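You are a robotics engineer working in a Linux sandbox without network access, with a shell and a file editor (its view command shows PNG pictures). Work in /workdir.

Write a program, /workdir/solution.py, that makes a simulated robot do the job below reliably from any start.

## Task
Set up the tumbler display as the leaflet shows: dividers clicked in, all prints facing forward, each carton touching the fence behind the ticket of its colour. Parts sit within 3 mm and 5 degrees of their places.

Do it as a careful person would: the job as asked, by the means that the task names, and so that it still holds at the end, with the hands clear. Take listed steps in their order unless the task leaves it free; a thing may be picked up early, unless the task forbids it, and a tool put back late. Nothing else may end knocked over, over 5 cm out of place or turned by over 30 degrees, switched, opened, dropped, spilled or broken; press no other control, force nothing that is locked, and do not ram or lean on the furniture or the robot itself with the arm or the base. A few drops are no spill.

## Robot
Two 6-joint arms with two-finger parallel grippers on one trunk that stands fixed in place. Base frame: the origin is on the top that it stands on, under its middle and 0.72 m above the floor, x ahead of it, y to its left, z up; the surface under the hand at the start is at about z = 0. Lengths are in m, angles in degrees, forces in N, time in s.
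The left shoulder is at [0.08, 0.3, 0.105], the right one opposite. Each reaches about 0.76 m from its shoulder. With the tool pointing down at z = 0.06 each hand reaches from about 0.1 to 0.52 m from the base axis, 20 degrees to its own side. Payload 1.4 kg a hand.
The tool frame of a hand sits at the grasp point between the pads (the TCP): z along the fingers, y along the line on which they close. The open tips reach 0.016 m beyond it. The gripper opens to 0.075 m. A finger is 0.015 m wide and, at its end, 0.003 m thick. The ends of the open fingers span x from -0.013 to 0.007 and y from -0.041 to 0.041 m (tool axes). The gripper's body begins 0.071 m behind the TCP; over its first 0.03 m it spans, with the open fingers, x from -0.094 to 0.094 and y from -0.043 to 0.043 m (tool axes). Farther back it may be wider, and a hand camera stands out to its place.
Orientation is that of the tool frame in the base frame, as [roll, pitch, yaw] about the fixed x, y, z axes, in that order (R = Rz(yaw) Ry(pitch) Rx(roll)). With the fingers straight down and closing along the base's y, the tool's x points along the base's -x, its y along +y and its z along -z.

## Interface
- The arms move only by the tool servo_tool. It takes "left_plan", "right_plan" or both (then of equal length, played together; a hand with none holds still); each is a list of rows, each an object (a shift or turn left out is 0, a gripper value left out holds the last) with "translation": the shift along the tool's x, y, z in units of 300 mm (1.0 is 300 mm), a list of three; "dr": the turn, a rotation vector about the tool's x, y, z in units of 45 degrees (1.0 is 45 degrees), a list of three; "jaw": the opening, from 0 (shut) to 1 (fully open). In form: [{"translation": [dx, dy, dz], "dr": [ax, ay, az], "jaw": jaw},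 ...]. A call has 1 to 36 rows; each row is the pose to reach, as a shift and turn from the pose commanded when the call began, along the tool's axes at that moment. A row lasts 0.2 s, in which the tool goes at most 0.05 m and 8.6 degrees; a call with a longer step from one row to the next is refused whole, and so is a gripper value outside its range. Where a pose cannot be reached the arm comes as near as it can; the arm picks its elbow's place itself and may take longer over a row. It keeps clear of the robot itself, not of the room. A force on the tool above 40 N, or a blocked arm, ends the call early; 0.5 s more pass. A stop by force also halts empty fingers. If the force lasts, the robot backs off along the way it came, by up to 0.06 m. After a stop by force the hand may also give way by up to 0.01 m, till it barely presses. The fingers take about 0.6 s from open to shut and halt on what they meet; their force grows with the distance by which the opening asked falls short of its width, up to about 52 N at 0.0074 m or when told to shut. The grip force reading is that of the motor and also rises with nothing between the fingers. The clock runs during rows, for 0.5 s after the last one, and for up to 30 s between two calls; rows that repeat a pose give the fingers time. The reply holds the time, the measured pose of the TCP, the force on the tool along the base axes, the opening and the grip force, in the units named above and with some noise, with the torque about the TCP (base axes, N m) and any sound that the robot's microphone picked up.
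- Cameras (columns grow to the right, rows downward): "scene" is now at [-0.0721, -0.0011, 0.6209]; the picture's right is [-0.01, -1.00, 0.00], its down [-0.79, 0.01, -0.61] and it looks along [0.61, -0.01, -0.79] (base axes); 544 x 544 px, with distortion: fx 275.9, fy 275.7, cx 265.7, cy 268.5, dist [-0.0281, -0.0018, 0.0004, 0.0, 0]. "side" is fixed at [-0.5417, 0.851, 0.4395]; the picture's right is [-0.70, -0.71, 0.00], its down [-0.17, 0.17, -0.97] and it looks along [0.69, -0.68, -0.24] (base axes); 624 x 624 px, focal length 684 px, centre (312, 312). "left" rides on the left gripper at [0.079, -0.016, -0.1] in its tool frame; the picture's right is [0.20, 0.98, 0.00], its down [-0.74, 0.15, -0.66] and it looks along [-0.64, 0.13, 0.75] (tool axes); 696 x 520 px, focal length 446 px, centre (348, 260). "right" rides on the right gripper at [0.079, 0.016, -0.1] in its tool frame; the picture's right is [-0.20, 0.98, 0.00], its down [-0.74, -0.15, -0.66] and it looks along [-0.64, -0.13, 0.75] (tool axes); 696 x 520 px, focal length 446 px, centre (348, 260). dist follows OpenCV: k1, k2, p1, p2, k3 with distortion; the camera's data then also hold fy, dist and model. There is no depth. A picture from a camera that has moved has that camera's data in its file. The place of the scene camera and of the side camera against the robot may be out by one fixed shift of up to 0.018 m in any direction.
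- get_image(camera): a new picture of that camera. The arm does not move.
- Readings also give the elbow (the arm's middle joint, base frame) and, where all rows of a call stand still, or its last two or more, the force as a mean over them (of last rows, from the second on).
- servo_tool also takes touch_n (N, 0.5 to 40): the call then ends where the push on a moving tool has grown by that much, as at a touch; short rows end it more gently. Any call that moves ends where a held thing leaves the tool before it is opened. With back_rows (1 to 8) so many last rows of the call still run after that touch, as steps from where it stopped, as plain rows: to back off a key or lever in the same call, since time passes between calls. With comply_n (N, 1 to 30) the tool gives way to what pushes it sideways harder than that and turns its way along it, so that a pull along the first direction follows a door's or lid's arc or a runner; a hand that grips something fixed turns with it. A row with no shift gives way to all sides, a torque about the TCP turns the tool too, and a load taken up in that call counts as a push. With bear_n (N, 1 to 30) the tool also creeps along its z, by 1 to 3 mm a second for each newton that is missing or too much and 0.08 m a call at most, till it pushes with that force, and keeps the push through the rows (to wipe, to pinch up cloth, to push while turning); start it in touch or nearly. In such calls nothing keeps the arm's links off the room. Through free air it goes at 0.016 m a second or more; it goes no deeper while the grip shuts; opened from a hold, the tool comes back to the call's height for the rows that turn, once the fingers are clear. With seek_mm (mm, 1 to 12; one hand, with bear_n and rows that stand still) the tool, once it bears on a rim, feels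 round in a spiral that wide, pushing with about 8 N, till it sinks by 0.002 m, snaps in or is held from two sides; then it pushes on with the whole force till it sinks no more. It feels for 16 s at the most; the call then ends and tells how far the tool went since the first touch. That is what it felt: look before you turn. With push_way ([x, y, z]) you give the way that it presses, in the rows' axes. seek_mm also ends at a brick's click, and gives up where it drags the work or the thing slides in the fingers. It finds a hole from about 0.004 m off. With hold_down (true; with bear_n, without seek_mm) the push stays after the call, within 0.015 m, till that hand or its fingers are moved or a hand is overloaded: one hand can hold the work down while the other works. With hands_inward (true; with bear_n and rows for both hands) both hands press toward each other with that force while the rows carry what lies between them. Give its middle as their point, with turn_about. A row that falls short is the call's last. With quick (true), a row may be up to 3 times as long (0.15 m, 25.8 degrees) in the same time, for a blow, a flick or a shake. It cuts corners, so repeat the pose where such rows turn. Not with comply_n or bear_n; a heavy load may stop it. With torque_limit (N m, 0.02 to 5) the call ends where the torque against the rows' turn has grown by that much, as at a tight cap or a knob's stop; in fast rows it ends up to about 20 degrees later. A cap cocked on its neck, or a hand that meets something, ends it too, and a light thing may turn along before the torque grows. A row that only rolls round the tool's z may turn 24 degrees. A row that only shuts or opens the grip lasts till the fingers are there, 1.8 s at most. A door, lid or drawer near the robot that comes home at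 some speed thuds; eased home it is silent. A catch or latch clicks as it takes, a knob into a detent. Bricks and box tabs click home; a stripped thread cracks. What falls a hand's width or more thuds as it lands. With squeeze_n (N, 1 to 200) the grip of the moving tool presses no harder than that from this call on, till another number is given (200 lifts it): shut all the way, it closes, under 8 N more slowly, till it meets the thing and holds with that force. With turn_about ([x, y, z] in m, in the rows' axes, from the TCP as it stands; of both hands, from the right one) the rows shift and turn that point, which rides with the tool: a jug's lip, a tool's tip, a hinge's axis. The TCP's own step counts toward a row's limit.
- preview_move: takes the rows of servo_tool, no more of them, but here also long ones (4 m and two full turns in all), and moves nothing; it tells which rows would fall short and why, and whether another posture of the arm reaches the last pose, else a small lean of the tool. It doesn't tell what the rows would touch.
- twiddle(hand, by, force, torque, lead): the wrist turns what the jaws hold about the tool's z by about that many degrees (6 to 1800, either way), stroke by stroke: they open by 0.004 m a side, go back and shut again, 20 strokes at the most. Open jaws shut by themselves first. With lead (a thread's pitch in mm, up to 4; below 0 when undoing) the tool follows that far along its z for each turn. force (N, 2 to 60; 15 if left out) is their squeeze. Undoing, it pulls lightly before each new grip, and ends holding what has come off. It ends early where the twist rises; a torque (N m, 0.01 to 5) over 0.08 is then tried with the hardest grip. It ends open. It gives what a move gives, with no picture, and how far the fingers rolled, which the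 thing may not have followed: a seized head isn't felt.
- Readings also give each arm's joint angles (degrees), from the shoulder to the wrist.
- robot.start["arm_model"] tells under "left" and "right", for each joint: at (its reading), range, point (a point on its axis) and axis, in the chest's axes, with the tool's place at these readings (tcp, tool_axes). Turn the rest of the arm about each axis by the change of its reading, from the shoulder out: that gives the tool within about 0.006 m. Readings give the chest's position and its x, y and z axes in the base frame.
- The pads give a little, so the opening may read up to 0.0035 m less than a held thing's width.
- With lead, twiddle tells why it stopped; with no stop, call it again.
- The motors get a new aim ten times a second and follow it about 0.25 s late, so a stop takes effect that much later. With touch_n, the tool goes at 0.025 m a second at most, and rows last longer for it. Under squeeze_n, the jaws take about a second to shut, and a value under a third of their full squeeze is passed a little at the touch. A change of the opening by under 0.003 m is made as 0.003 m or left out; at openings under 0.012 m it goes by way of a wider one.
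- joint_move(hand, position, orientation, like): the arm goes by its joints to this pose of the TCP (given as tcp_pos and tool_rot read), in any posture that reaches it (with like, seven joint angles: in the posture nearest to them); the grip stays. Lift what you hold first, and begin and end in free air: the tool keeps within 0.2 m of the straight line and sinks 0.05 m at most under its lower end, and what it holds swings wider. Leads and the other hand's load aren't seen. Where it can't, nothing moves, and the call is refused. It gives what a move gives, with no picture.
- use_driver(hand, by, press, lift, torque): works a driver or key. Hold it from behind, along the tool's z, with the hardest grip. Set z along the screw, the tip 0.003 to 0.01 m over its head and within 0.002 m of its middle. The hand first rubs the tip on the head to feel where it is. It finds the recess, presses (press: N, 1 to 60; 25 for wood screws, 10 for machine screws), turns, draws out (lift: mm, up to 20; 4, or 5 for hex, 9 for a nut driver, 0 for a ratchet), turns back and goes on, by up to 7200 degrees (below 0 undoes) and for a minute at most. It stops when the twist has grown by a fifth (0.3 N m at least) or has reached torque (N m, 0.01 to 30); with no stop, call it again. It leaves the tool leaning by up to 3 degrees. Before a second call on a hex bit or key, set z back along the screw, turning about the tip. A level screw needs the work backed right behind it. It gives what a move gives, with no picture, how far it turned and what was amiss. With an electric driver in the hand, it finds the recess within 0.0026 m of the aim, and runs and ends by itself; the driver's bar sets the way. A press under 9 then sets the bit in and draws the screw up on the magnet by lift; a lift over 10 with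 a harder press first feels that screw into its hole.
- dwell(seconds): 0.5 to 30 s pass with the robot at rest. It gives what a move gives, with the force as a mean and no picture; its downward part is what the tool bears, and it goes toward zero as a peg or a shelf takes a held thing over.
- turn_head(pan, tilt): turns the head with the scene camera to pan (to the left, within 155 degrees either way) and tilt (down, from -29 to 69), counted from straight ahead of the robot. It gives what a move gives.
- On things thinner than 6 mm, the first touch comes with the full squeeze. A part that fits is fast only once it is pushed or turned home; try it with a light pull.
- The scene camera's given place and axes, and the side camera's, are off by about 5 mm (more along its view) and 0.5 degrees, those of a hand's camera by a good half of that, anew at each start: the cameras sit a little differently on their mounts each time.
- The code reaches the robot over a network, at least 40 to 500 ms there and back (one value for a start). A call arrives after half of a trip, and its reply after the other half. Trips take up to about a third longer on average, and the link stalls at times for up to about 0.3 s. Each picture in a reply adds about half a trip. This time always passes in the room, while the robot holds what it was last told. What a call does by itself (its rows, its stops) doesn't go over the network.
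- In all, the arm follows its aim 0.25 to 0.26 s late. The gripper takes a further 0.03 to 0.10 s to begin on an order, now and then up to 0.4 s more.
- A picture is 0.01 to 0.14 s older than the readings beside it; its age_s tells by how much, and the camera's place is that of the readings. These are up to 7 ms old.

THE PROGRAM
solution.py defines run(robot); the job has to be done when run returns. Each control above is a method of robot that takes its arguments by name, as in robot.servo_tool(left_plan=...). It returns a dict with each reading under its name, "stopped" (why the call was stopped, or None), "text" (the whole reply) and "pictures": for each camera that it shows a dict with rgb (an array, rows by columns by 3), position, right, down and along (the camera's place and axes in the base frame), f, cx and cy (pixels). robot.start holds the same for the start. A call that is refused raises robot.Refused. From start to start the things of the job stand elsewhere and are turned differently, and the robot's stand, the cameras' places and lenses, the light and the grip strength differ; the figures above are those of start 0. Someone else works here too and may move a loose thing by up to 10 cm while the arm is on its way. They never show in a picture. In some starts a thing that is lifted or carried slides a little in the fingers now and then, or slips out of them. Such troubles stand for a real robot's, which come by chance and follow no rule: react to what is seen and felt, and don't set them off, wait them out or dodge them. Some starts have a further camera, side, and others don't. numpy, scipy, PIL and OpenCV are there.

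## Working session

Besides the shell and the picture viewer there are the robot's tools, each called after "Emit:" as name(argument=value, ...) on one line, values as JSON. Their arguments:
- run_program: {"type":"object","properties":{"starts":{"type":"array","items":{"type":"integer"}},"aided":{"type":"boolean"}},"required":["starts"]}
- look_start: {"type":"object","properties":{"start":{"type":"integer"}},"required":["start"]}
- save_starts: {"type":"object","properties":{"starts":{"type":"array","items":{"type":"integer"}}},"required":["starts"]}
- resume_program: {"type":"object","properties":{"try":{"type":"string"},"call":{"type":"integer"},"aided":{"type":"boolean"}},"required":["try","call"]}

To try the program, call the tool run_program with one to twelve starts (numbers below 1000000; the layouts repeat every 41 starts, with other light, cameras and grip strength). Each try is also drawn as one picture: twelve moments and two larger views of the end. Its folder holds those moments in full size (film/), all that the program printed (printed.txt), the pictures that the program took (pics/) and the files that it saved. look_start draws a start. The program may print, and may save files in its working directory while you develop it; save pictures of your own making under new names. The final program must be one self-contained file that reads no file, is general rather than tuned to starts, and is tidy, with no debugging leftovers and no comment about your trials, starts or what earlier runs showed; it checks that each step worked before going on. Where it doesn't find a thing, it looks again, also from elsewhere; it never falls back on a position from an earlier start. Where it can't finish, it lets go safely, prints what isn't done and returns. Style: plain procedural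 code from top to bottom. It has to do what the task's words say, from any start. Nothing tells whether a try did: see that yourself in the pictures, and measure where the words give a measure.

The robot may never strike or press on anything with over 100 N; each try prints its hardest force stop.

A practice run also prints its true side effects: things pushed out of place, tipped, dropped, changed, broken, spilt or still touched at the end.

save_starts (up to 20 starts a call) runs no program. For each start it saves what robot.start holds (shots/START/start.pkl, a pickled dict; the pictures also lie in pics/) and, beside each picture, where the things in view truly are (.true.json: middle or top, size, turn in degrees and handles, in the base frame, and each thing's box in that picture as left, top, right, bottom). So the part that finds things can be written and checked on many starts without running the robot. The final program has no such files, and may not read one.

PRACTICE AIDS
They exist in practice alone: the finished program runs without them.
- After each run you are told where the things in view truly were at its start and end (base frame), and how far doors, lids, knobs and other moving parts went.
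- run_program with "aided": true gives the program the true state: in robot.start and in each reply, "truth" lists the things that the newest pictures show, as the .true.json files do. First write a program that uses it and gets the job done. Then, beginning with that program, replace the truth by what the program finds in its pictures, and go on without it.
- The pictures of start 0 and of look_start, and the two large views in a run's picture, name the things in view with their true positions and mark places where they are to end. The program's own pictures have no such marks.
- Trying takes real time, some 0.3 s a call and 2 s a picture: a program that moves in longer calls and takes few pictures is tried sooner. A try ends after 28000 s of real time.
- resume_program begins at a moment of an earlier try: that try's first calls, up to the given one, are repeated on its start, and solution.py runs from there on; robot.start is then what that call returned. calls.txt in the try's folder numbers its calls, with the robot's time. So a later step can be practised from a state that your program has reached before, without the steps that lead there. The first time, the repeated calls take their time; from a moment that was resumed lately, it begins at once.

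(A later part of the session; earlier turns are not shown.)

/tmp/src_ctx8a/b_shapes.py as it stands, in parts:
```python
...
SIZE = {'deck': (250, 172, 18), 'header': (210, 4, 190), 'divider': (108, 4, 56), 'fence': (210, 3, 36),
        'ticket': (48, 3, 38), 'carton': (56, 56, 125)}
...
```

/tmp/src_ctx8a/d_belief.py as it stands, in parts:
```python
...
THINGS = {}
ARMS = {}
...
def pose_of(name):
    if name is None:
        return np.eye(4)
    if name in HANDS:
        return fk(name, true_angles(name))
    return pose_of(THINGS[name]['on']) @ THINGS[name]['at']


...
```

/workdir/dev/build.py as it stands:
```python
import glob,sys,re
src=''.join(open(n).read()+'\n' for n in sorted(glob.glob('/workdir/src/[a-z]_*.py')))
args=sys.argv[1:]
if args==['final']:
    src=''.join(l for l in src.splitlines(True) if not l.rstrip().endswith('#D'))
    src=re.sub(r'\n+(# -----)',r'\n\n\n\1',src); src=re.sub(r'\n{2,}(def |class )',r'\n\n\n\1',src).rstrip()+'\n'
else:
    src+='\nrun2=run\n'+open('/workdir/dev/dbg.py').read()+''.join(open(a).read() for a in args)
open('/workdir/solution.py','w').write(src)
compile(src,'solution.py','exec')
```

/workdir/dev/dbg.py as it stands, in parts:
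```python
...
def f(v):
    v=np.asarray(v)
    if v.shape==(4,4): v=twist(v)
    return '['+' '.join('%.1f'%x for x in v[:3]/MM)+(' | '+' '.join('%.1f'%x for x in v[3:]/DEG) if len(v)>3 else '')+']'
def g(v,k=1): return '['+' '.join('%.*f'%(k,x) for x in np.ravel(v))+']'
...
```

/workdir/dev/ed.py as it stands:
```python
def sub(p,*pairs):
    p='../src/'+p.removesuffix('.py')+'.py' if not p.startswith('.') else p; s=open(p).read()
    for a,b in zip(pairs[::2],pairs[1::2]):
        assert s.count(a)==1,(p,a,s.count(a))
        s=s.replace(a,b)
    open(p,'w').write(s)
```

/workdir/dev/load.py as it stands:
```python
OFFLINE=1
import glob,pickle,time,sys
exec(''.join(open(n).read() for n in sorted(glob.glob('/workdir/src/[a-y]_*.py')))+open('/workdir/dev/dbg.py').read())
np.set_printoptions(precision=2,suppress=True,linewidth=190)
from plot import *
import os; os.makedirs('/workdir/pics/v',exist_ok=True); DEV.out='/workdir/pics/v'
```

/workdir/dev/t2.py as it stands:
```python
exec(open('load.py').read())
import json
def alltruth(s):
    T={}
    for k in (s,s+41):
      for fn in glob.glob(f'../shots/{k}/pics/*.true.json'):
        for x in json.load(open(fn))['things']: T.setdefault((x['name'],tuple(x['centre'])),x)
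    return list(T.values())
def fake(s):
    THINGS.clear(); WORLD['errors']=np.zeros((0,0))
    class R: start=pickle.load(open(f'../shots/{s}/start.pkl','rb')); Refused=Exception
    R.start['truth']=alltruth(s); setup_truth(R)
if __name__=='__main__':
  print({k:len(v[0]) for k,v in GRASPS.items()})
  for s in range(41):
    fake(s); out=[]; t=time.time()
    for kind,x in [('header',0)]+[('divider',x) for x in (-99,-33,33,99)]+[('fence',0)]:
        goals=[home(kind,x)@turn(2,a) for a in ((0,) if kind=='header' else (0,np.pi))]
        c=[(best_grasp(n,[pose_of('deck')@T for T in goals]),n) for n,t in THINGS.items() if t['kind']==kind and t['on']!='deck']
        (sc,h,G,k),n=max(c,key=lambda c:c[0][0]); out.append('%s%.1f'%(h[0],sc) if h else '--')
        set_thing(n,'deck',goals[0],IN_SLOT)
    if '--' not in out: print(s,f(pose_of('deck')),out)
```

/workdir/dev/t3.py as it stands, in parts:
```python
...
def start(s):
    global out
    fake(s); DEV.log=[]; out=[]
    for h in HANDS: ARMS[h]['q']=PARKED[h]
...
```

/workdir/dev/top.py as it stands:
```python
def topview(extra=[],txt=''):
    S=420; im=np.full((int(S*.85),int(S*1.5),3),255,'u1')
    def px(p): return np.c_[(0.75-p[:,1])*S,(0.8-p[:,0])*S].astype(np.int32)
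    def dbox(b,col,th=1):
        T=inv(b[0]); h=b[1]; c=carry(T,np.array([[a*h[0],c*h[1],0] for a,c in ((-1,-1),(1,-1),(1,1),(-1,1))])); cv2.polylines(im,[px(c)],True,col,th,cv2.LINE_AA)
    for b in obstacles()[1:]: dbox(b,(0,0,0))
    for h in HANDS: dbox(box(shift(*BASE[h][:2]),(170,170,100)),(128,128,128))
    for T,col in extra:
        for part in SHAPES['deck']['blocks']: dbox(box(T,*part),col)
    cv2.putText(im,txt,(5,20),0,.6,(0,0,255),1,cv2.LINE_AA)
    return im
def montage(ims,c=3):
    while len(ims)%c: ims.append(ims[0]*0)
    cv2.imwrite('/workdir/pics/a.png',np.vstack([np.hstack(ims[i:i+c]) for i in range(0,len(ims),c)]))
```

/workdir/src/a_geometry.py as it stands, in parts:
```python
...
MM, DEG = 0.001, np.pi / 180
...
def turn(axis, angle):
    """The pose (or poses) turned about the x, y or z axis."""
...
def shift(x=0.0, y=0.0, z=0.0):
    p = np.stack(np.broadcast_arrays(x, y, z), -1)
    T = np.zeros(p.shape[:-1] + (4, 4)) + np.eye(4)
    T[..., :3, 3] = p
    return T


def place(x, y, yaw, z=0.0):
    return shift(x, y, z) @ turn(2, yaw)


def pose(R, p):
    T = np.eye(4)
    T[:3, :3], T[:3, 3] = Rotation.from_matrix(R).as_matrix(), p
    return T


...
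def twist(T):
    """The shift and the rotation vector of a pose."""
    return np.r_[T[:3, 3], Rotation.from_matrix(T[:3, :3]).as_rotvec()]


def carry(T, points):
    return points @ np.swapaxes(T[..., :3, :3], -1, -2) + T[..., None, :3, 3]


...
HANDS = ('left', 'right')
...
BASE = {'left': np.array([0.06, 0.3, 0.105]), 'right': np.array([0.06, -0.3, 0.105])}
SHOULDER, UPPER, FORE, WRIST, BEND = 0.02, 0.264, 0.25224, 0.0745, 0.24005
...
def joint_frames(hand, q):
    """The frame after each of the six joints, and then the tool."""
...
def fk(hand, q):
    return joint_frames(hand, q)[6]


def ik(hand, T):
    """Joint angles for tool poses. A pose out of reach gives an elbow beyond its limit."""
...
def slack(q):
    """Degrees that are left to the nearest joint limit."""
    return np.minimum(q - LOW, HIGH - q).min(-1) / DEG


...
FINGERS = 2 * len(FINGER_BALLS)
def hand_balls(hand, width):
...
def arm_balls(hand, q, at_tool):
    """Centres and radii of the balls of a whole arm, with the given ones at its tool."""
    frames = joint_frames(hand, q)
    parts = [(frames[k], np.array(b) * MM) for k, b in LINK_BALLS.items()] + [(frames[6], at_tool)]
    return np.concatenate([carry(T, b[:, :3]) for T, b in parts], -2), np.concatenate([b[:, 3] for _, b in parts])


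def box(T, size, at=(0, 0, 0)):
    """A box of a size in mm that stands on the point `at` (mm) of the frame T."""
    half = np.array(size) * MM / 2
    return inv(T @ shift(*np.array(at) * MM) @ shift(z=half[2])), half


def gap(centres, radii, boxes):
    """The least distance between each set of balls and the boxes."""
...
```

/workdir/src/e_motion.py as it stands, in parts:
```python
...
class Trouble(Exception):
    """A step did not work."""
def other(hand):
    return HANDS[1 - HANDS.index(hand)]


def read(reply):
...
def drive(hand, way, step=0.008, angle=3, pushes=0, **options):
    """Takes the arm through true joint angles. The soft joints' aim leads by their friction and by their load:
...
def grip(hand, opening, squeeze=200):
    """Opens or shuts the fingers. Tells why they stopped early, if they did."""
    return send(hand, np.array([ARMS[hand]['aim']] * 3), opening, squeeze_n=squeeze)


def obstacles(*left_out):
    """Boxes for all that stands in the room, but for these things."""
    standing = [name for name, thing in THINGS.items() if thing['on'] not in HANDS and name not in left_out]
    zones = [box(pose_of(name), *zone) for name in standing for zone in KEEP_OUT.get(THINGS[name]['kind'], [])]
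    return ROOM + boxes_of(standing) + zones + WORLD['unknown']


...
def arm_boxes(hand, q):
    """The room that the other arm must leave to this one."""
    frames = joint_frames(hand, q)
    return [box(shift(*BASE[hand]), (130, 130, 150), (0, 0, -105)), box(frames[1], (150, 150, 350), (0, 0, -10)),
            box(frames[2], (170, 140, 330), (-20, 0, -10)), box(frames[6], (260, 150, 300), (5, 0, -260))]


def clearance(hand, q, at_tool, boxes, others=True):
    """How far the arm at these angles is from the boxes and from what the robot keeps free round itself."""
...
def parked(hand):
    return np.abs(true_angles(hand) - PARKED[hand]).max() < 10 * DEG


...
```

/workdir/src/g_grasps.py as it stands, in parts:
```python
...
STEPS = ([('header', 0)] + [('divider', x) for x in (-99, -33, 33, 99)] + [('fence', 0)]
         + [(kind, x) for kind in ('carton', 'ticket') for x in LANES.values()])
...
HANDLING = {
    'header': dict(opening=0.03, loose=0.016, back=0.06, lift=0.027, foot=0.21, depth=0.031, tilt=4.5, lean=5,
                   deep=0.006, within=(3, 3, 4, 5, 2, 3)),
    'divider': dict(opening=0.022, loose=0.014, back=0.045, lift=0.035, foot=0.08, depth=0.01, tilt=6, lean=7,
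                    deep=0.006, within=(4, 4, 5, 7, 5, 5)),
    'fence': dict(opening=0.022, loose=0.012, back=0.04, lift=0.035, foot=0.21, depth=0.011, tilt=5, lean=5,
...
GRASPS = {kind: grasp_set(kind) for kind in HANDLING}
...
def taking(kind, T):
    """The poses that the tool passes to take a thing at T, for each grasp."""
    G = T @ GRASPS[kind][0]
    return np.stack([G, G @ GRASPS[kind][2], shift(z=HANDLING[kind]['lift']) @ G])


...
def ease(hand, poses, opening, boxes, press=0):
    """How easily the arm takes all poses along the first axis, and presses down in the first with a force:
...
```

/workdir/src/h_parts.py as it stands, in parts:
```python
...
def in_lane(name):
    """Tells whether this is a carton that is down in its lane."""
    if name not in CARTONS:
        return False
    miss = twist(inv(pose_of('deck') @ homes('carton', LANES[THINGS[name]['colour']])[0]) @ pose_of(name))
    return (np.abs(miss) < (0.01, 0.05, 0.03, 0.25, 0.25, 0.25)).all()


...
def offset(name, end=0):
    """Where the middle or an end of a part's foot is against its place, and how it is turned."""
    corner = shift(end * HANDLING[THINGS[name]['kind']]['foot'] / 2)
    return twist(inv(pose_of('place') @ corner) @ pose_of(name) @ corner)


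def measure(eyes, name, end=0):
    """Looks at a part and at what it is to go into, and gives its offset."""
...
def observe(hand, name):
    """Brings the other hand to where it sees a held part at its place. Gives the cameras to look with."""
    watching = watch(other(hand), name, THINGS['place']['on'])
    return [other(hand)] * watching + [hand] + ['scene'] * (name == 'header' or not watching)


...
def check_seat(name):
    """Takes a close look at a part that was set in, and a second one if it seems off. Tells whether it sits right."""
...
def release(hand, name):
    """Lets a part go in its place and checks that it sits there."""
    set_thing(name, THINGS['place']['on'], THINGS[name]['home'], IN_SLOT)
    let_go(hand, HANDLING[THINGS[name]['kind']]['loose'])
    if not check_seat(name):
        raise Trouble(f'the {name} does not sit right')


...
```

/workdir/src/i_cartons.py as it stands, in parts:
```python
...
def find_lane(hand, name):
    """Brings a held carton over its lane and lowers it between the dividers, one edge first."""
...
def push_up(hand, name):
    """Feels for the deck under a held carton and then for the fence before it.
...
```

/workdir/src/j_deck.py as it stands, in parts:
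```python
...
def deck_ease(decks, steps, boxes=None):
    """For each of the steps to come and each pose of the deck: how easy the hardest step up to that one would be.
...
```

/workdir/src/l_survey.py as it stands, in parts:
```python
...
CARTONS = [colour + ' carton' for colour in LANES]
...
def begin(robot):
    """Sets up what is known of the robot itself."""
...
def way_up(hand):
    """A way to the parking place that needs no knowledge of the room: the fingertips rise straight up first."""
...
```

```bash
export PYTHONPATH=/workdir/dev; cd /workdir/dev; grep -n 'clearance(' ../src/*.py | cut -c1-120; python3 - <<'E'
from ed import sub
sub('e_motion','''def clearance(hand, q, at_tool, boxes, others=True):
    """How far the arm at these angles is from the boxes and from what the robot keeps free round itself."""
    centres, radii = arm_balls(hand, q, at_tool)
    least = gap(centres, radii, boxes)
''','''def clearance(hand, q, at_tool, boxes, others=True, leeway=0):
    """How far the arm at these angles is from the boxes and, with some leeway, from what the robot keeps free
    round itself. The other arm counts as it stands, or as parked."""
    centres, radii = arm_balls(hand, q, at_tool)
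''','''    least = np.minimum(least, ((frames[4][..., :3, 3] - BASE[hand]) * frames[0][..., :3, 0]).sum(-1) - 0.03)
''','''    least = ((frames[4][..., :3, 3] - BASE[hand]) * frames[0][..., :3, 0]).sum(-1) - 0.03
''','''    return np.minimum(least, gap(centres, radii, arm_boxes(other(hand), rest)))
''','''    least = np.minimum(least, gap(centres, radii, arm_boxes(other(hand), rest)))
    return np.minimum(least + leeway, gap(centres, radii, boxes))
''','''    need = min(0.015, *(clearance(hand, np.array([start, goal]), at_tool, boxes) - 0.003))
''','''    ends = np.array([start, goal])
    leeway = max(0, 0.024 - clearance(hand, ends, at_tool, []).min())
    need = min(0.015, clearance(hand, ends, at_tool, boxes, leeway=leeway).min() - 0.003)
''','gaps = clearance(hand, blend @ ways, at_tool, boxes)','gaps = clearance(hand, blend @ ways, at_tool, boxes, leeway=leeway)',
'gaps = clearance(hand, way, at_tool, boxes)','gaps = clearance(hand, way, at_tool, boxes, leeway=leeway)',
'gaps[20:-20].min() > min(0.03, need + 0.012)','gaps[20:-20].min() > 0.027',
"g(gaps.min() / MM), g(goal / DEG, 0))  #D","g(gaps.min() / MM), g(goal / DEG, 0), g(leeway / MM, 0))  #D")
sub('f_looking','''    """About how many mm a thing's pose stays in doubt after a picture from a camera at this pose."""
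''','''    """About how many mm a thing's pose stays in doubt after a picture from a camera at this pose.
    Across a carton's lane, where it can't be felt, the doubt counts more."""
''','''    return np.trace(inv(J.T @ J / (1 + len(J) / 150) + np.eye(6) / 100)) ** 0.5 + 0.2 * len(some['points']) / (len(J) + 5)
''','''    doubts = inv(J.T @ J / (1 + len(J) / 150) + np.eye(6) / 100)
    across = T[:3, 0] @ doubts[:3, :3] @ T[:3, 0] * (name in CARTONS)
    return (np.trace(doubts) + 12 * across) ** 0.5 + 0.2 * len(some['points']) / (len(J) + 5)
''')
sub('h_parts','''def check_seat(name):
    """Takes a close look at a part that was set in, and a second one if it seems off. Tells whether it sits right."""
    kind, thing, looks = THINGS[name]['kind'], THINGS[name], 0
''','''def check_seat(name, across=np.inf):
    """Takes a close look at a part that was set in, and a second one if it seems off. Tells whether it sits right,
    and no farther to one side than given."""
    kind, thing, looks = THINGS[name]['kind'], THINGS[name], 0
    limits = np.array(HANDLING[kind]['within']) * np.repeat([MM, DEG], 3)
''','''            right = (np.abs(offset(name)) <= np.array(HANDLING[kind]['within']) * np.repeat([MM, DEG], 3)).all()
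''','''            right = (np.abs(offset(name)) <= limits).all() and abs(offset(name)[0]) < across
''','''def release(hand, name):''','''def release(hand, name, across=np.inf):''','''    if not check_seat(name):
        raise Trouble(f'the {name} does not sit right')''','''    if not check_seat(name, across):
        raise Trouble(f'the {name} does not sit right')''')
sub('g_grasps','within=(4.5, 2, 3, 5, 5, 4.5)','within=(4.5, 2.4, 3, 5, 5, 4.5)')
sub('i_cartons','def push_up(hand, name):','def push_up(hand, name, x):','np.array([0, 0.008, 0.007])','np.array([x, 0.008, 0.007])',
'''    """Stands a held carton in its lane and slides it up to the fence, foot first."""
    if not in_lane(name):
        measure(find_lane(hand, name), name)
    push_up(hand, name)
    THINGS['fence']['nudges'] = 0
    THINGS[name]['seatings'] = THINGS[name].get('seatings', 0) + 1
    release(hand, name)
    if abs(offset(name)[0]) > 0.0017 and THINGS[name]['seatings'] < 3:
        raise Trouble(f'the {name} is not in the middle of its lane')
''','''    """Stands a held carton in the middle of its lane and slides it up to the fence, foot first."""
    eyes, x = observe(hand, name) if in_lane(name) else find_lane(hand, name), 0
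    THINGS['fence']['nudges'] = 0
    measure(eyes, name)
    for _ in range(4):
        push_up(hand, name, x)
        miss = measure(eyes, name)[0]
        if abs(miss) < 0.001:
            break
        x = np.clip(x - 0.5 * miss, -0.0015, 0.0015)
    THINGS[name]['seatings'] = THINGS[name].get('seatings', 0) + 1
    release(hand, name, 0.0024 if THINGS[name]['seatings'] < 3 else np.inf)
''')
E
python3 build.py; cat all3.sh; cat t3.py
```

```text
../src/e_motion.py:173:def clearance(hand, q, at_tool, boxes, others=True):
../src/e_motion.py:191:    need = min(0.015, *(clearance(hand, np.array([start, goal]), at_tool, boxes) - 0.003))
../src/e_motion.py:201:            gaps = clearance(hand, blend @ ways, at_tool, boxes)
../src/e_motion.py:206:            gaps = clearance(hand, way, at_tool, boxes)
../src/f_looking.py:49:    room = clearance(hand, q, hand_balls(hand, OPENING), obstacles() + boxes_of(riders_of(other(h
../src/g_grasps.py:112:        room = clearance(hand, aim, hand_balls(hand, 0)[FINGERS:], ROOM[1:], False) / 0.015
../src/g_grasps.py:116:        body = clearance(hand, q[:, some], balls[FINGERS:], boxes, False) / 0.015
../src/h_parts.py:150:    room = np.minimum(clearance(hand, q, hand_balls(hand, 0.004), obstacles()) / MM, slack(q)).min
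(timeout 570 python3 t3.py $(seq 0 2 40) > /tmp/a.txt 2>&1 & timeout 570 python3 t3.py $(seq 1 2 40) > /tmp/b.txt 2>&1; wait); sort -n /tmp/a.txt /tmp/b.txt | sed 's/0\././g; s/ [lr]\.[6-9]//g; s/ [lr]1.0//g'
exec(open('t2.py').read().split("if __name__")[0]); exec(open('top.py').read())
def say(*a):
    if a[0]=='PLAN': out.append('%s%.1f'%(a[4][0],a[3]))
    if 'V' in os.environ: print(*a)
DEV.say=say
def drag_deck(way):
    h,handle,ch,n=deck_grasp(way)
    if not n: return []
    out.append('[%s%s %d/%d %s]'%(h[0],handle[0],n,len(way),g(twist(way[n-1])[[0,1,5]]/(MM,MM,DEG),0)[1:-1])); THINGS['deck']['at']=way[n-1]; return way[n:]
def move_carton(name,spot): THINGS[name]['at']=spot; out.append('t')
def take(h,n,ch): set_thing(n,h,inv(GRASPS[THINGS[n]['kind']][0][ch]),IN_HAND,retries=0); ARMS[h]['away']=GRASPS[THINGS[n]['kind']][2][ch]
park=check_table=lambda *a:0
def set_in(h,n,base,goal,depth): set_thing('place',base,goal,[0]*6); set_thing(n,base,goal,IN_SLOT)
def free_places(name):
    places = place(RANDOM.uniform(0.15, 0.48, 3000), RANDOM.uniform(-0.6, 0.6, 3000), RANDOM.uniform(-np.pi, np.pi, 3000))
    return places[gap(carry(places, spots([0], [0], (10, 120))), 0.04, obstacles(name)[1:]) > 0.035][:250]
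def start(s):
    global out
    fake(s); DEV.log=[]; out=[]
    for h in HANDS: ARMS[h]['q']=PARKED[h]
if __name__=='__main__':
  for s in map(int,sys.argv[1:]) if sys.argv[1:] else range(41):
    start(s); t=time.time()
    try:
      for i in range(len(STEPS)):
        do_step(STEPS[i:])
        if i in (8,11):
            tools=pose_of('deck')@homes('fence',0)[0]@NUDGES['fence'][0]
            out.append('F%.1f'%max(ease(h,np.stack([tools,shift(z=.03)@tools]),0,obstacles('fence')).max() for h in HANDS))
    except Trouble as e: out.append('TROUBLE '+str(e))
    print(s,' '.join(out),'%.0fs'%(time.time()-t),flush=True)
```

```bash
cd /workdir/dev; (python3 t3.py 5 16 > /tmp/a.txt 2>&1 & python3 t3.py 6 > /tmp/b.txt 2>&1; wait); cat /tmp/a.txt /tmp/b.txt | cut -c1-400; python3 - <<'E'
import json,glob
for s in (5,6,16,30,0):
    t=json.load(open(glob.glob(f'/workdir/shots/{s}/pics/*scene.true.json')[0]))
    t=t if isinstance(t,list) else t.get('things',t)
    print(s,[(x['name'][:9],[round(v,3) for v in x['centre'][:2]],x['yaw']) for x in t if 'divider' not in x['name'] and 'fence' not in x['name']])
E
cat top.py | head -30
```

```text
5 t t l-inf TROUBLE no hand can bring the header to its place 4s
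16 [ld 7/7 304 -94 -92] r0.7 l0.9 l0.9 l0.8 l0.4 l0.7 r0.6 t r0.9 r0.5 F1.0 [lh 7/7 244 -114 -22] r0.4 r0.9 l-inf TROUBLE no hand can bring the ticket 1 to its place 13s
6 [rd 4/4 300 -102 -99] r0.9 l0.9 l0.9 l0.8 [rh 12/12 300 -162 141] l0.6 l0.7 r0.7 r0.3 t t l0.9 F1.0 r0.4 [lh 8/10 280 -122 61] r0.6 l-inf TROUBLE no hand can bring the ticket 1 to its place 15s
5 [('display d', [0.287, 0.101], 41.0), ('header bo', [0.484, 0.4], -90.0), ('little tu', [0.329, -0.183], 85.0), ('yellow pr', [0.27, -0.18], -90.0), ('little tu', [0.377, -0.285], 32.0), ('pink pric', [0.27, -0.242], -90.0), ('little tu', [0.447, -0.108], 124.0), ('blue pric', [0.27, -0.118], -90.0), ('leaflet', [0.675, -0.118], -98.0)]
6 [('display d', [0.28, -0.102], -59.0), ('header bo', [0.334, 0.2], -90.0), ('little tu', [0.219, -0.387], 109.0), ('yellow pr', [0.12, -0.38], -90.0), ('little tu', [0.31, -0.411], -177.0), ('pink pric', [0.12, -0.442], -90.0), ('little tu', [0.178, -0.304], 94.0), ('blue pric', [0.12, -0.318], -90.0), ('tumbler s', [0.55, 0.41], -87.0)]
16 [('display d', [0.244, -0.114], -22.0), ('header bo', [0.334, 0.2], -90.0), ('little tu', [0.357, -0.396], 70.0), ('yellow pr', [0.12, -0.38], -90.0), ('little tu', [0.215, -0.503], -14.0), ('pink pric', [0.12, -0.442], -90.0), ('little tu', [0.248, -0.336], 69.0), ('blue pric', [0.12, -0.318], -90.0), ('tumbler s', [0.55, 0.41], -87.0), ('leaflet', [0.538, -0.091], -97.0)]
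30 [('display d', [0.289, -0.101], 145.0), ('header bo', [0.484, 0.2], -90.0), ('little tu', [0.488, -0.3], -94.0), ('yellow pr', [0.27, -0.38], -90.0), ('little tu', [0.346, -0.494], -24.0), ('pink pric', [0.27, -0.442], -90.0), ('little tu', [0.342, -0.342], 62.0), ('blue pric', [0.27, -0.318], -90.0), ('leaflet', [0.674, -0.303], -93.0), ('tumbler s', [0.7, 0.41], -87.0)]
0 [('display d', [0.279, 0.031], -168.0), ('header bo', [0.484, 0.3], -90.0), ('little tu', [0.463, -0.308], 82.0), ('yellow pr', [0.27, -0.28], -90.0), ('little tu', [0.423, -0.399], -14.0), ('pink pric', [0.27, -0.342], -90.0), ('little tu', [0.424, -0.199], -18.0), ('blue pric', [0.27, -0.218], -90.0), ('leaflet', [0.696, -0.102], -87.0)]
def topview(extra=[],txt=''):
    S=420; im=np.full((int(S*.85),int(S*1.5),3),255,'u1')
    def px(p): return np.c_[(0.75-p[:,1])*S,(0.8-p[:,0])*S].astype(np.int32)
    def dbox(b,col,th=1):
        T=inv(b[0]); h=b[1]; c=carry(T,np.array([[a*h[0],c*h[1],0] for a,c in ((-1,-1),(1,-1),(1,1),(-1,1))])); cv2.polylines(im,[px(c)],True,col,th,cv2.LINE_AA)
    for b in obstacles()[1:]: dbox(b,(0,0,0))
    for h in HANDS: dbox(box(shift(*BASE[h][:2]),(170,170,100)),(128,128,128))
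    for T,col in extra:
        for part in SHAPES['deck']['blocks']: dbox(box(T,*part),col)
    cv2.putText(im,txt,(5,20),0,.6,(0,0,255),1,cv2.LINE_AA)
    return im
def montage(ims,c=3):
    while len(ims)%c: ims.append(ims[0]*0)
    cv2.imwrite('/workdir/pics/a.png',np.vstack([np.hstack(ims[i:i+c]) for i in range(0,len(ims),c)]))
```

```bash
cd /workdir; grep -c leeway solution.py; ls shots/16/pics; python3 - <<'E'
from PIL import Image
import glob
a=Image.open('/workdir/shots/16/pics/000_scene.png').convert('RGB').crop((230,230,544,544)).resize((785,785),Image.LANCZOS)
b=Image.open('/workdir/shots/5/pics/000_scene.png').convert('RGB').resize((785,785),Image.LANCZOS)
c=Image.new('RGB',(1570,785)); c.paste(a,(0,0)); c.paste(b,(785,0)); c.save('/workdir/pics/a.png')
E
cat dev/t2.py | head -30
```

```text
8
000_left.json
000_left.png
000_left.true.json
000_right.json
000_right.png
000_right.true.json
000_scene.json
000_scene.png
000_scene.true.json
000_side.json
000_side.png
000_side.true.json
exec(open('load.py').read())
import json
def alltruth(s):
    T={}
    for k in (s,s+41):
      for fn in glob.glob(f'../shots/{k}/pics/*.true.json'):
        for x in json.load(open(fn))['things']: T.setdefault((x['name'],tuple(x['centre'])),x)
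    return list(T.values())
def fake(s):
    THINGS.clear(); WORLD['errors']=np.zeros((0,0))
    class R: start=pickle.load(open(f'../shots/{s}/start.pkl','rb')); Refused=Exception
    R.start['truth']=alltruth(s); setup_truth(R)
if __name__=='__main__':
  print({k:len(v[0]) for k,v in GRASPS.items()})
  for s in range(41):
    fake(s); out=[]; t=time.time()
    for kind,x in [('header',0)]+[('divider',x) for x in (-99,-33,33,99)]+[('fence',0)]:
        goals=[home(kind,x)@turn(2,a) for a in ((0,) if kind=='header' else (0,np.pi))]
        c=[(best_grasp(n,[pose_of('deck')@T for T in goals]),n) for n,t in THINGS.items() if t['kind']==kind and t['on']!='deck']
        (sc,h,G,k),n=max(c,key=lambda c:c[0][0]); out.append('%s%.1f'%(h[0],sc) if h else '--')
        set_thing(n,'deck',goals[0],IN_SLOT)
    if '--' not in out: print(s,f(pose_of('deck')),out)
```

View /workdir/pics/a.png

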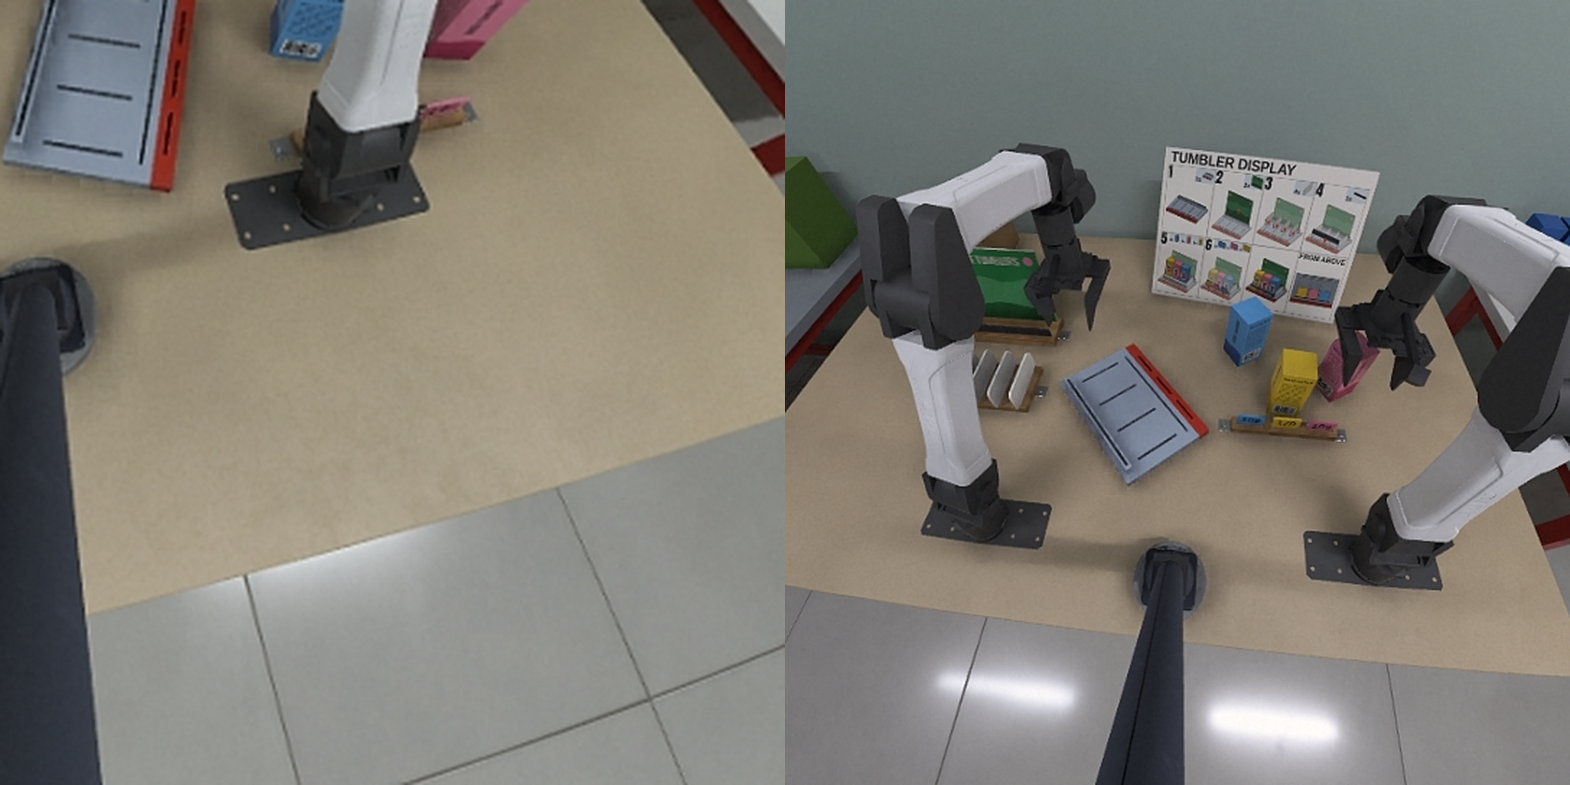

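```bash
cd /workdir/dev; V=1 python3 t3.py 5 | cut -c1-200 | head -20; cat > an41.py <<'E'
exec(open('t3.py').read().split("if __name__=='__main__':\n  for")[0])
start(5)
for h in HANDS:
    e=ease(h,taking('header',pose_of('header')),.03,obstacles('header')); print(h,'header takes',(e>0).sum(),e.max())
    for k in np.argsort(-e)[:6]:
        if e[k]>0: print('   ',f(GRASPS['header'][0][k]),round(e[k],2))
    e=ease(h,taking('deck',pose_of('deck'))[:2],.036,obstacles('deck')); print(h,'deck takes',(e>0).sum(),e.max())
here=pose_of('deck')
for dx in (-.06,0,.06):
    decks=place(here[0,3]+dx,here[1,3],np.arange(-180,180,15)*DEG)
    E=deck_ease(decks,STEPS)
    print(dx,'first',g(E[0],1).replace('0.0','_')); print('   all',g(E[-1],1).replace('0.0','_'))
E
python3 an41.py
```

```text
  deck ease [0.00 0.00 0.00 0.00 0.00 0.00 0.00 0.00 0.00 0.00 0.00 0.00] 0.0
  deck ease [0.00 0.00 0.00 0.00 0.00 0.00 0.00 0.00 0.00 0.00 0.00 0.00] 0.0
  deck ease [0.00 0.00 0.00 0.00 0.00 0.00 0.00 0.00 0.00 0.00 0.00 0.00] 0.0
PLAN header 0 -inf left [-75.0 0.0 160.0 | 0.0 120.0 0.0]
5 t t l-inf TROUBLE no hand can bring the header to its place 3s
left header takes 0 -0.16369301586589016
left deck takes 135 1.0
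right header takes 0 -0.4623074063942293
right deck takes 33 1.0
-0.06 first [_ _ _ _ _ _ _ _ _ _ _ _ _ _ _ _ _ _ _ _ _ _ _ _]
   all [_ _ _ _ _ _ _ _ _ _ _ _ _ _ _ _ _ _ _ _ _ _ _ _]
0 first [_ _ _ _ _ _ _ _ _ _ _ _ _ _ _ _ _ _ _ _ _ _ _ _]
   all [_ _ _ _ _ _ _ _ _ _ _ _ _ _ _ _ _ _ _ _ _ _ _ _]
0.06 first [_ _ _ _ _ _ _ _ _ _ _ _ _ _ _ _ _ _ _ _ _ _ _ _]
   all [_ _ _ _ _ _ _ _ _ _ _ _ _ _ _ _ _ _ _ _ _ _ _ _]
```

```bash
cd /workdir/dev; cat > an42.py <<'E'
exec(open('t3.py').read().split("if __name__=='__main__':\n  for")[0])
def detail(h,name,kind,opening,n=8):
    P=taking(kind,pose_of(name)); e=ease(h,P,opening,obstacles(name)); q=ik(h,P); b=hand_balls(h,opening)
    for k in np.argsort(-e)[:n]:
        G=GRASPS[kind][0][k]
        print('   ',g(G[[0,2],3]/MM,0),'dir',g(G[:3,2],2),'camside %.0f'%np.sign(G[1,1]),'e %.2f'%e[k],'q',g(q[0,k]/DEG,0),'slack',g(slack(q[:,k]),0),'room',g(gap(*arm_balls(h,q[:,k],b[FINGERS:]),obstacles(name))/MM,0),'self',g(clearance(h,q[:,k],b[FINGERS:],[],False)/MM,0),g(clearance(h,q[:,k],b[:FINGERS],[],False)/MM,0))
if __name__=='__main__':
  for s in (0,5):
    start(s); print(s); detail('left','header','header',.03,7 if s else 3)
  start(16)
  for n in CARTONS: del THINGS[n]
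  for n in ('ticket 2','ticket 3'): del THINGS[n]
  for h in HANDS: print(16,h); detail(h,'ticket 1','ticket',.02,6)
E
python3 an42.py; python3 - <<'E'
import pickle
s=pickle.load(open('/workdir/shots/16/start.pkl','rb'))
for j in s['arm_model']['right']['joints'] if 'joints' in s['arm_model']['right'] else []: print(j['range'],j['point'])
E
```

```text
0
    [-75 160] dir [-0.26 0.00 -0.97] camside 1 e -1.11 q [-1 38 48 94 -15 89] slack [-6 -29 -17] room [97 102 108] self [151 88 122] [170 98 138]
    [75 160] dir [0.26 -0.00 -0.97] camside -1 e -1.11 q [1 38 48 94 15 -89] slack [-6 -29 -17] room [97 102 108] self [151 88 122] [170 98 138]
    [-38 160] dir [-0.26 0.00 -0.97] camside 1 e -1.16 q [-6 40 45 97 -15 83] slack [-9 -30 -21] room [97 102 105] self [143 85 111] [163 96 125]
5
    [80 100] dir [-0.57 0.00 -0.82] camside 1 e -0.16 q [-15 43 63 84 -34 72] slack [4 -5 -2] room [38 48 59] self [157 132 152] [190 163 175]
    [80 70] dir [-0.82 0.00 -0.57] camside 1 e -0.29 q [-18 54 64 87 -51 60] slack [1 -13 -4] room [23 33 23] self [123 102 122] [176 142 165]
    [80 100] dir [-0.71 0.00 -0.71] camside 1 e -0.30 q [-17 47 62 87 -43 67] slack [1 -11 -5] room [22 49 36] self [140 117 138] [179 147 165]
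    [80 130] dir [-0.57 0.00 -0.82] camside 1 e -0.56 q [-15 43 56 91 -34 72] slack [-3 -13 -10] room [62 68 77] self [151 124 135] [173 142 155]
    [80 100] dir [-0.82 0.00 -0.57] camside 1 e -0.60 q [-18 52 60 92 -51 60] slack [-4 -19 -10] room [23 58 24] self [122 103 122] [164 128 152]
    [80 130] dir [-0.71 0.00 -0.71] camside 1 e -0.67 q [-17 47 56 94 -43 67] slack [-6 -19 -12] room [38 59 59] self [137 111 129] [163 128 148]
    [80 70] dir [-0.91 0.00 -0.42] camside 1 e -0.88 q [-19 61 59 96 -59 50] slack [-8 -25 -12] room [18 18 31] self [101 88 103] [154 116 145]
16 left
    [-6 33] dir [0.61 0.00 -0.79] camside 1 e -0.46 q [-84 62 35 45 4 5] slack [13 24 -8] room [-9 -3 -8] self [-60 -61 -61] [-40 -47 -48]
    [-6 36] dir [0.13 0.00 -0.99] camside 1 e -0.46 q [-85 73 14 85 1 5] slack [-8 -8 -8] room [-11 -12 -12] self [-58 -50 -49] [-58 -49 -49]
    [-6 35] dir [0.38 0.00 -0.92] camside 1 e -0.46 q [-84 72 14 72 2 5] slack [-8 -8 -8] room [-9 -9 -10] self [-56 -70 -71] [-45 -42 -44]
    [-6 34] dir [0.50 0.00 -0.87] camside 1 e -0.46 q [-84 72 14 64 3 5] slack [-8 -8 -8] room [-8 -8 -9] self [-56 -62 -64] [-42 -44 -44]
    [-6 35] dir [0.26 0.00 -0.97] camside 1 e -0.46 q [-84 73 14 79 1 5] slack [-8 -8 -8] room [-10 -11 -11] self [-58 -62 -63] [-47 -36 -37]
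    [-6 37] dir [0.00 0.00 -1.00] camside 1 e -0.46 q [-85 74 14 92 0 5] slack [-8 -8 -8] room [-12 -12 -12] self [-60 -53 -53] [-60 -53 -53]
16 right
    [-6 36] dir [-0.13 0.00 -0.99] camside -1 e -0.00 q [9 -53 152 80 -7 -80] slack [8 1 1] room [87 100 100] self [-52 -27 -28] [-47 -41 -40]
    [6 35] dir [0.38 0.00 -0.92] camside 1 e -0.02 q [-1 -53 152 81 22 89] slack [7 -2 1] room [77 102 100] self [-58 -34 -33] [-44 -43 -40]
    [0 36] dir [-0.13 0.00 -0.99] camside -1 e -0.04 q [4 -53 152 81 -7 -86] slack [7 -0 0] room [87 100 100] self [-50 -25 -27] [-48 -41 -41]
    [6 36] dir [-0.13 0.00 -0.99] camside -1 e -0.06 q [-2 -53 152 81 -7 -92] slack [7 -1 -0] room [87 101 101] self [-51 -26 -25] [-48 -41 -41]
    [0 35] dir [0.38 0.00 -0.92] camside 1 e -0.10 q [5 -52 152 82 22 95] slack [6 -3 -1] room [75 103 101] self [-58 -33 -33] [-45 -42 -41]
    [-6 35] dir [-0.26 0.00 -0.97] camside -1 e -0.15 q [-12 -51 151 83 -15 -102] slack [5 -3 -2] room [86 103 102] self [-49 -24 -26] [-47 -40 -38]
```

```bash
cd /workdir/dev; cat > an43.py <<'E'
exec(open('t3.py').read().split("if __name__=='__main__':\n  for")[0])
start(5); h='left'
S=[(x,z,a,fc) for x in (80,85,90,95) for z in range(40,131,10) for a in range(5,61,5) for fc in (0,1)]
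P=np.array([turn(2,fc*np.pi)@shift((1-2*fc)*x*MM,0,z*MM)@turn(1,np.pi+(1-2*fc)*a*DEG) for x,z,a,fc in S])
body=hand_balls('right',0)[FINGERS:]*(1,0,1,1)
fr=gap(carry(P,body[:,:3]),body[:,3],[box(np.eye(4),SIZE['header'])])
T=pose_of('header')@P; TT=np.stack([T,T@shift(*(P[:,0,:3]*.055).T),shift(z=.027)@T]); q=ik(h,TT); sl=slack(q)
room=gap(*arm_balls(h,q,hand_balls(h,.03)[FINGERS:]),obstacles('header'))
sc=np.where((fr>.003)&(room.min(0)>.008),np.minimum(sl[2],sl[1]+8),-99)
for k in np.argsort(-sc)[:14]: print(S[k],'free %.0f'%(fr[k]/MM),'slack',g(sl[:,k],0),'room',g(room[:,k]/MM,0),g(q[0,k]/DEG,0))
E
python3 an43.py; python3 - <<'E'
import pickle
s=pickle.load(open('/workdir/shots/16/start.pkl','rb'))
print(str(s['arm_model']['right'])[:1100])
E
```

```text
(80, 80, 35, 0) free 5 slack [8 -1 2] room [25 38 43] [-15 43 67 80 -34 72]
(95, 80, 25, 0) free 3 slack [8 1 2] room [42 49 64] [-14 41 66 80 -24 75]
(90, 80, 30, 0) free 6 slack [8 -0 2] room [33 44 54] [-15 42 66 80 -29 73]
(85, 80, 35, 0) free 7 slack [7 -2 2] room [25 42 43] [-15 44 66 81 -34 72]
(95, 80, 30, 0) free 8 slack [7 -1 1] room [33 47 53] [-15 43 65 81 -29 72]
(85, 90, 25, 0) free 3 slack [7 0 1] room [50 52 72] [-13 40 65 81 -24 76]
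(80, 80, 40, 0) free 6 slack [7 -4 1] room [19 41 33] [-16 45 66 81 -38 70]
(80, 90, 30, 0) free 4 slack [7 -1 1] room [40 45 62] [-13 41 66 81 -29 75]
(90, 80, 35, 0) free 8 slack [7 -3 1] room [25 45 43] [-16 44 65 81 -33 71]
(95, 90, 20, 0) free 7 slack [7 1 1] room [59 60 74] [-12 39 64 81 -20 77]
(90, 90, 25, 0) free 8 slack [7 -0 0] room [50 53 72] [-13 40 64 81 -24 75]
(85, 90, 30, 0) free 9 slack [7 -2 0] room [40 47 62] [-14 42 65 81 -29 74]
(85, 80, 40, 0) free 8 slack [6 -5 0] room [20 45 33] [-16 46 65 82 -38 69]
(80, 90, 35, 0) free 9 slack [6 -3 0] room [31 43 51] [-15 43 65 82 -34 72]
{'at': [0.44, 26.01, 0.0, 73.41, 82.12, 89.76, 0.4], 'range': [[-148.0, 173.0], [-88.0, 118.0], [0.0, 0.0], [2.0, 175.0], [-88.0, 88.0], [2.0, 178.0], [-118.0, 118.0]], 'point': [[0.06, -0.3, -0.0409], [0.08, -0.2998, 0.0], [0.08, -0.2998, 0.0], [0.1958, -0.2989, 0.2373], [0.4473, -0.297, 0.2564], [0.4848, -0.2967, 0.1814], [0.4444, -0.2969, 0.1471]], 'axis': [[0.0, 0.0, 1.0], [-0.0077, 1.0, 0.0], [0.0, 0.0, 0.0], [-0.0077, 1.0, 0.0], [-0.0077, 1.0, 0.0], [-0.9996, -0.0077, 0.0268], [-0.0269, 0.0039, -0.9996]], 'slides': [False, False, False, False, False, False, False], 'tcp': [0.3968, -0.2964, 0.0174], 'tool_axes': [[-0.9996, -0.0006, 0.0269], [-0.0005, 1.0, 0.0039], [-0.0269, 0.0039, -0.9996]]}
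```

```bash
cd /workdir/dev; cat > an44.py <<'E'
exec(open('t3.py').read().split("if __name__=='__main__':\n  for")[0])
start(16); h='right'
for n in CARTONS+['ticket 2','ticket 3']: del THINGS[n]
print(f(pose_of('ticket 1')))
S=[(x,z,a,fc) for x in (-24,-20,-16,0,16,20,24) for z in (34,) for a in range(-90,91,10) for fc in (0,1)]
P=np.array([shift(x*MM,0,z*MM)@turn(1,a*DEG)@turn(2,fc*np.pi)@turn(1,np.pi) for x,z,a,fc in S])
T=pose_of('ticket 1')@P; TT=np.stack([T,shift(z=.012)@T]); q=ik(h,TT); sl=slack(q)
b=hand_balls(h,.008)
c,r=arm_balls(h,q,b); tool=c[...,-len(b):,:]; foot=tool-BASE[h]; foot[...,2]=np.maximum(foot[...,2],0); d=norm(foot,axis=-1)-b[:,3]
fr=joint_frames(h,q); up=carry(inv(fr[1]),tool); up[...,2]-=np.clip(up[...,2],0,UPPER); u=(norm(up,axis=-1)-b[:,3]).min(-1)
w=((fr[4][...,:3,3]-BASE[h])*fr[0][...,:3,0]).sum(-1)
room=gap(c,r,obstacles('ticket 1'))
sc=np.where(sl.min(0)>0,np.minimum(d.min(-1).min(0),u.min(0)+.012),-9)
for k in np.argsort(-sc)[:16]: print(S[k],'slack',g(sl[:,k],0),'base fing %.0f body %.0f'%(d[0,k,:FINGERS].min()/MM,d[0,k,FINGERS:].min()/MM),'upper %.0f wrist %.0f'%(u[0,k]/MM,w[0,k]/MM),'room',g(room[:,k]/MM,0),g(q[0,k]/DEG,0))
E
python3 an44.py; cat exp2.py | head -30; cat build.py
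```

```text
[120.0 -318.0 5.0 | 0.0 0.0 -90.0]
(24, 34, 30, 0) slack [18 14] base fing 61 body 76 upper 52 wrist 174 room [10 22] [-70 -4 142 70 -10 18]
(24, 34, 40, 0) slack [16 13] base fing 61 body 86 upper 50 wrist 192 room [11 23] [-72 7 139 72 -12 14]
(24, 34, 50, 0) slack [14 11] base fing 60 body 95 upper 49 wrist 206 room [-4 8] [-73 18 136 74 -13 11]
(24, 34, 60, 0) slack [11 8] base fing 59 body 101 upper 49 wrist 216 room [-23 -11] [-74 29 133 77 -14 8]
(20, 34, 30, 0) slack [18 14] base fing 59 body 73 upper 52 wrist 170 room [10 22] [-69 -5 143 70 -10 18]
(24, 34, 70, 0) slack [8 6] base fing 59 body 105 upper 48 wrist 221 room [-49 -37] [-74 39 130 80 -15 6]
(20, 34, 40, 0) slack [16 13] base fing 59 body 83 upper 50 wrist 188 room [11 23] [-71 6 140 72 -12 14]
(20, 34, 50, 0) slack [14 11] base fing 58 body 91 upper 48 wrist 202 room [-4 8] [-73 17 137 74 -13 11]
(24, 34, 80, 0) slack [5 3] base fing 59 body 107 upper 48 wrist 221 room [-82 -70] [-74 49 127 83 -15 3]
(20, 34, 60, 0) slack [11 9] base fing 58 body 97 upper 47 wrist 212 room [-23 -11] [-74 28 134 77 -14 8]
(24, 34, 20, 0) slack [19 15] base fing 62 body 65 upper 46 wrist 152 room [9 21] [-67 -16 145 69 -8 22]
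(16, 34, 30, 0) slack [18 14] base fing 57 body 69 upper 49 wrist 166 room [10 22] [-69 -6 144 70 -10 19]
(20, 34, 70, 0) slack [9 6] base fing 57 body 101 upper 47 wrist 217 room [-49 -37] [-74 39 131 79 -15 6]
(16, 34, 40, 0) slack [16 13] base fing 57 body 79 upper 49 wrist 184 room [11 23] [-71 6 141 72 -12 15]
(20, 34, 80, 0) slack [5 3] base fing 57 body 103 upper 47 wrist 217 room [-82 -70] [-74 49 128 83 -16 3]
(16, 34, 50, 0) slack [14 11] base fing 56 body 87 upper 47 wrist 199 room [-4 8] [-72 17 138 74 -13 12]

def run2(robot):
    begin(robot)
    for hand in HANDS:
        drive(hand, way_up(hand), 0.025, 7)
        calibrate(hand)
    persist(get_to_know)
    for k in (3,2,1):
        persist(do_step, STEPS[-k:])
    for name in RACKS['ticket rack']:
        set_thing('place','deck',THINGS[name]['home'],[0]*6)
        persist(nudge_plate,name)
    for hand in HANDS: get_clear(hand)
import glob,sys,re
src=''.join(open(n).read()+'\n' for n in sorted(glob.glob('/workdir/src/[a-z]_*.py')))
args=sys.argv[1:]
if args==['final']:
    src=''.join(l for l in src.splitlines(True) if not l.rstrip().endswith('#D'))
    src=re.sub(r'\n+(# -----)',r'\n\n\n\1',src); src=re.sub(r'\n{2,}(def |class )',r'\n\n\n\1',src).rstrip()+'\n'
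else:
    src+='\nrun2=run\n'+open('/workdir/dev/dbg.py').read()+''.join(open(a).read() for a in args)
open('/workdir/solution.py','w').write(src)
compile(src,'solution.py','exec')
```

```bash
cd /workdir/dev; cat > exp3.py <<'E'

def run2(robot):
    begin(robot)
    for hand in HANDS:
        drive(hand, way_up(hand), 0.025, 7)
    h='right'; T1=place(.12,-.318,-90*DEG,.005); first=True
    for opening in (.008,.02):
      grip(h,opening)
      for a in (10,20,30,40,50):
        for z in (34,):
          for dx in (0,-.004):
            # slide along the rack toward the base, 2 mm a row
            xs=np.arange(50,-1,-2)
            P=np.array([shift(dx)@T1@shift(x*MM,0,z*MM)@turn(1,a*DEG)@turn(1,np.pi) for x in xs])
            q=ik(h,P); pre=ik(h,shift(0,-.05,.08)@P[0])
            way=np.vstack([np.linspace(ARMS[h]['aim'],pre,8)[1:],np.linspace(pre,q[0],4)[1:-1],q])
            steps=[twist(inv(fk(h,ARMS[h]['aim']))@T) for T in fk(h,way)]
            rows=[{'translation':list(v[:3]/.3),'dr':list(v[3:]/(45*DEG)),'jaw':opening/.075} for v in steps]
            try: t=robot.preview_move(right_plan=rows)['text']
            except Exception as e: t='ERR '+str(e)
            print(opening,a,z,dx,'|',t[:700 if first else 330].replace('\n',' / ')); first=False
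E
python3 build.py exp3.py
```

```text
(no output)
```

Emit:
run_program(starts=[16])

```text
start 16: the program ran to its end; ended at 18 s after 25 calls; force stops 0; side effects: none; picture: runs/037_start16/film.png
truly, at the start (base frame, m): display deck middle [0.244, -0.114, 0.019], turned -22.0 degrees; front fence middle [0.288, 0.2, 0.023], turned -90.0 degrees; header board middle [0.334, 0.2, 0.1], turned -90.0 degrees; little tumbler carton middle [0.357, -0.396, 0.063], turned 70.0 degrees; yellow price ticket middle [0.12, -0.38, 0.024], turned -90.0 degrees; little tumbler carton middle [0.215, -0.503, 0.063], turned -14.0 degrees; pink price ticket middle [0.12, -0.442, 0.024], turned -90.0 degrees; little tumbler carton middle [0.248, -0.336, 0.063], turned 69.0 degrees; blue price ticket middle [0.12, -0.318, 0.024], turned -90.0 degrees; lane divider middle [0.16, 0.23, 0.034], turned -90.0 degrees; lane divider middle [0.16, 0.19, 0.034], turned -90.0 degrees; lane divider middle [0.16, 0.15, 0.034], turned -90.0 degrees; lane divider middle [0.16, 0.11, 0.034], turned -90.0 degrees; tumbler shipping case middle [0.55, 0.41, 0.068], turned -87.0 degrees; leaflet middle [0.538, -0.091, 0.133], turned -97.0 degrees
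truly, at the end (base frame, m): display deck middle [0.244, -0.114, 0.019], turned -22.0 degrees; front fence middle [0.288, 0.2, 0.023], turned -90.0 degrees; header board middle [0.334, 0.2, 0.1], turned -90.0 degrees; little tumbler carton middle [0.357, -0.396, 0.063], turned 70.0 degrees; yellow price ticket middle [0.12, -0.38, 0.024], turned -90.0 degrees; little tumbler carton middle [0.215, -0.503, 0.063], turned -14.0 degrees; pink price ticket middle [0.12, -0.442, 0.024], turned -90.0 degrees; little tumbler carton middle [0.248, -0.336, 0.063], turned 69.0 degrees; blue price ticket middle [0.12, -0.318, 0.024], turned -90.0 degrees; lane divider middle [0.16, 0.23, 0.034], turned -90.0 degrees; lane divider middle [0.16, 0.19, 0.034], turned -90.0 degrees; lane divider middle [0.16, 0.15, 0.034], turned -90.0 degrees; lane divider middle [0.16, 0.11, 0.034], turned -90.0 degrees
```

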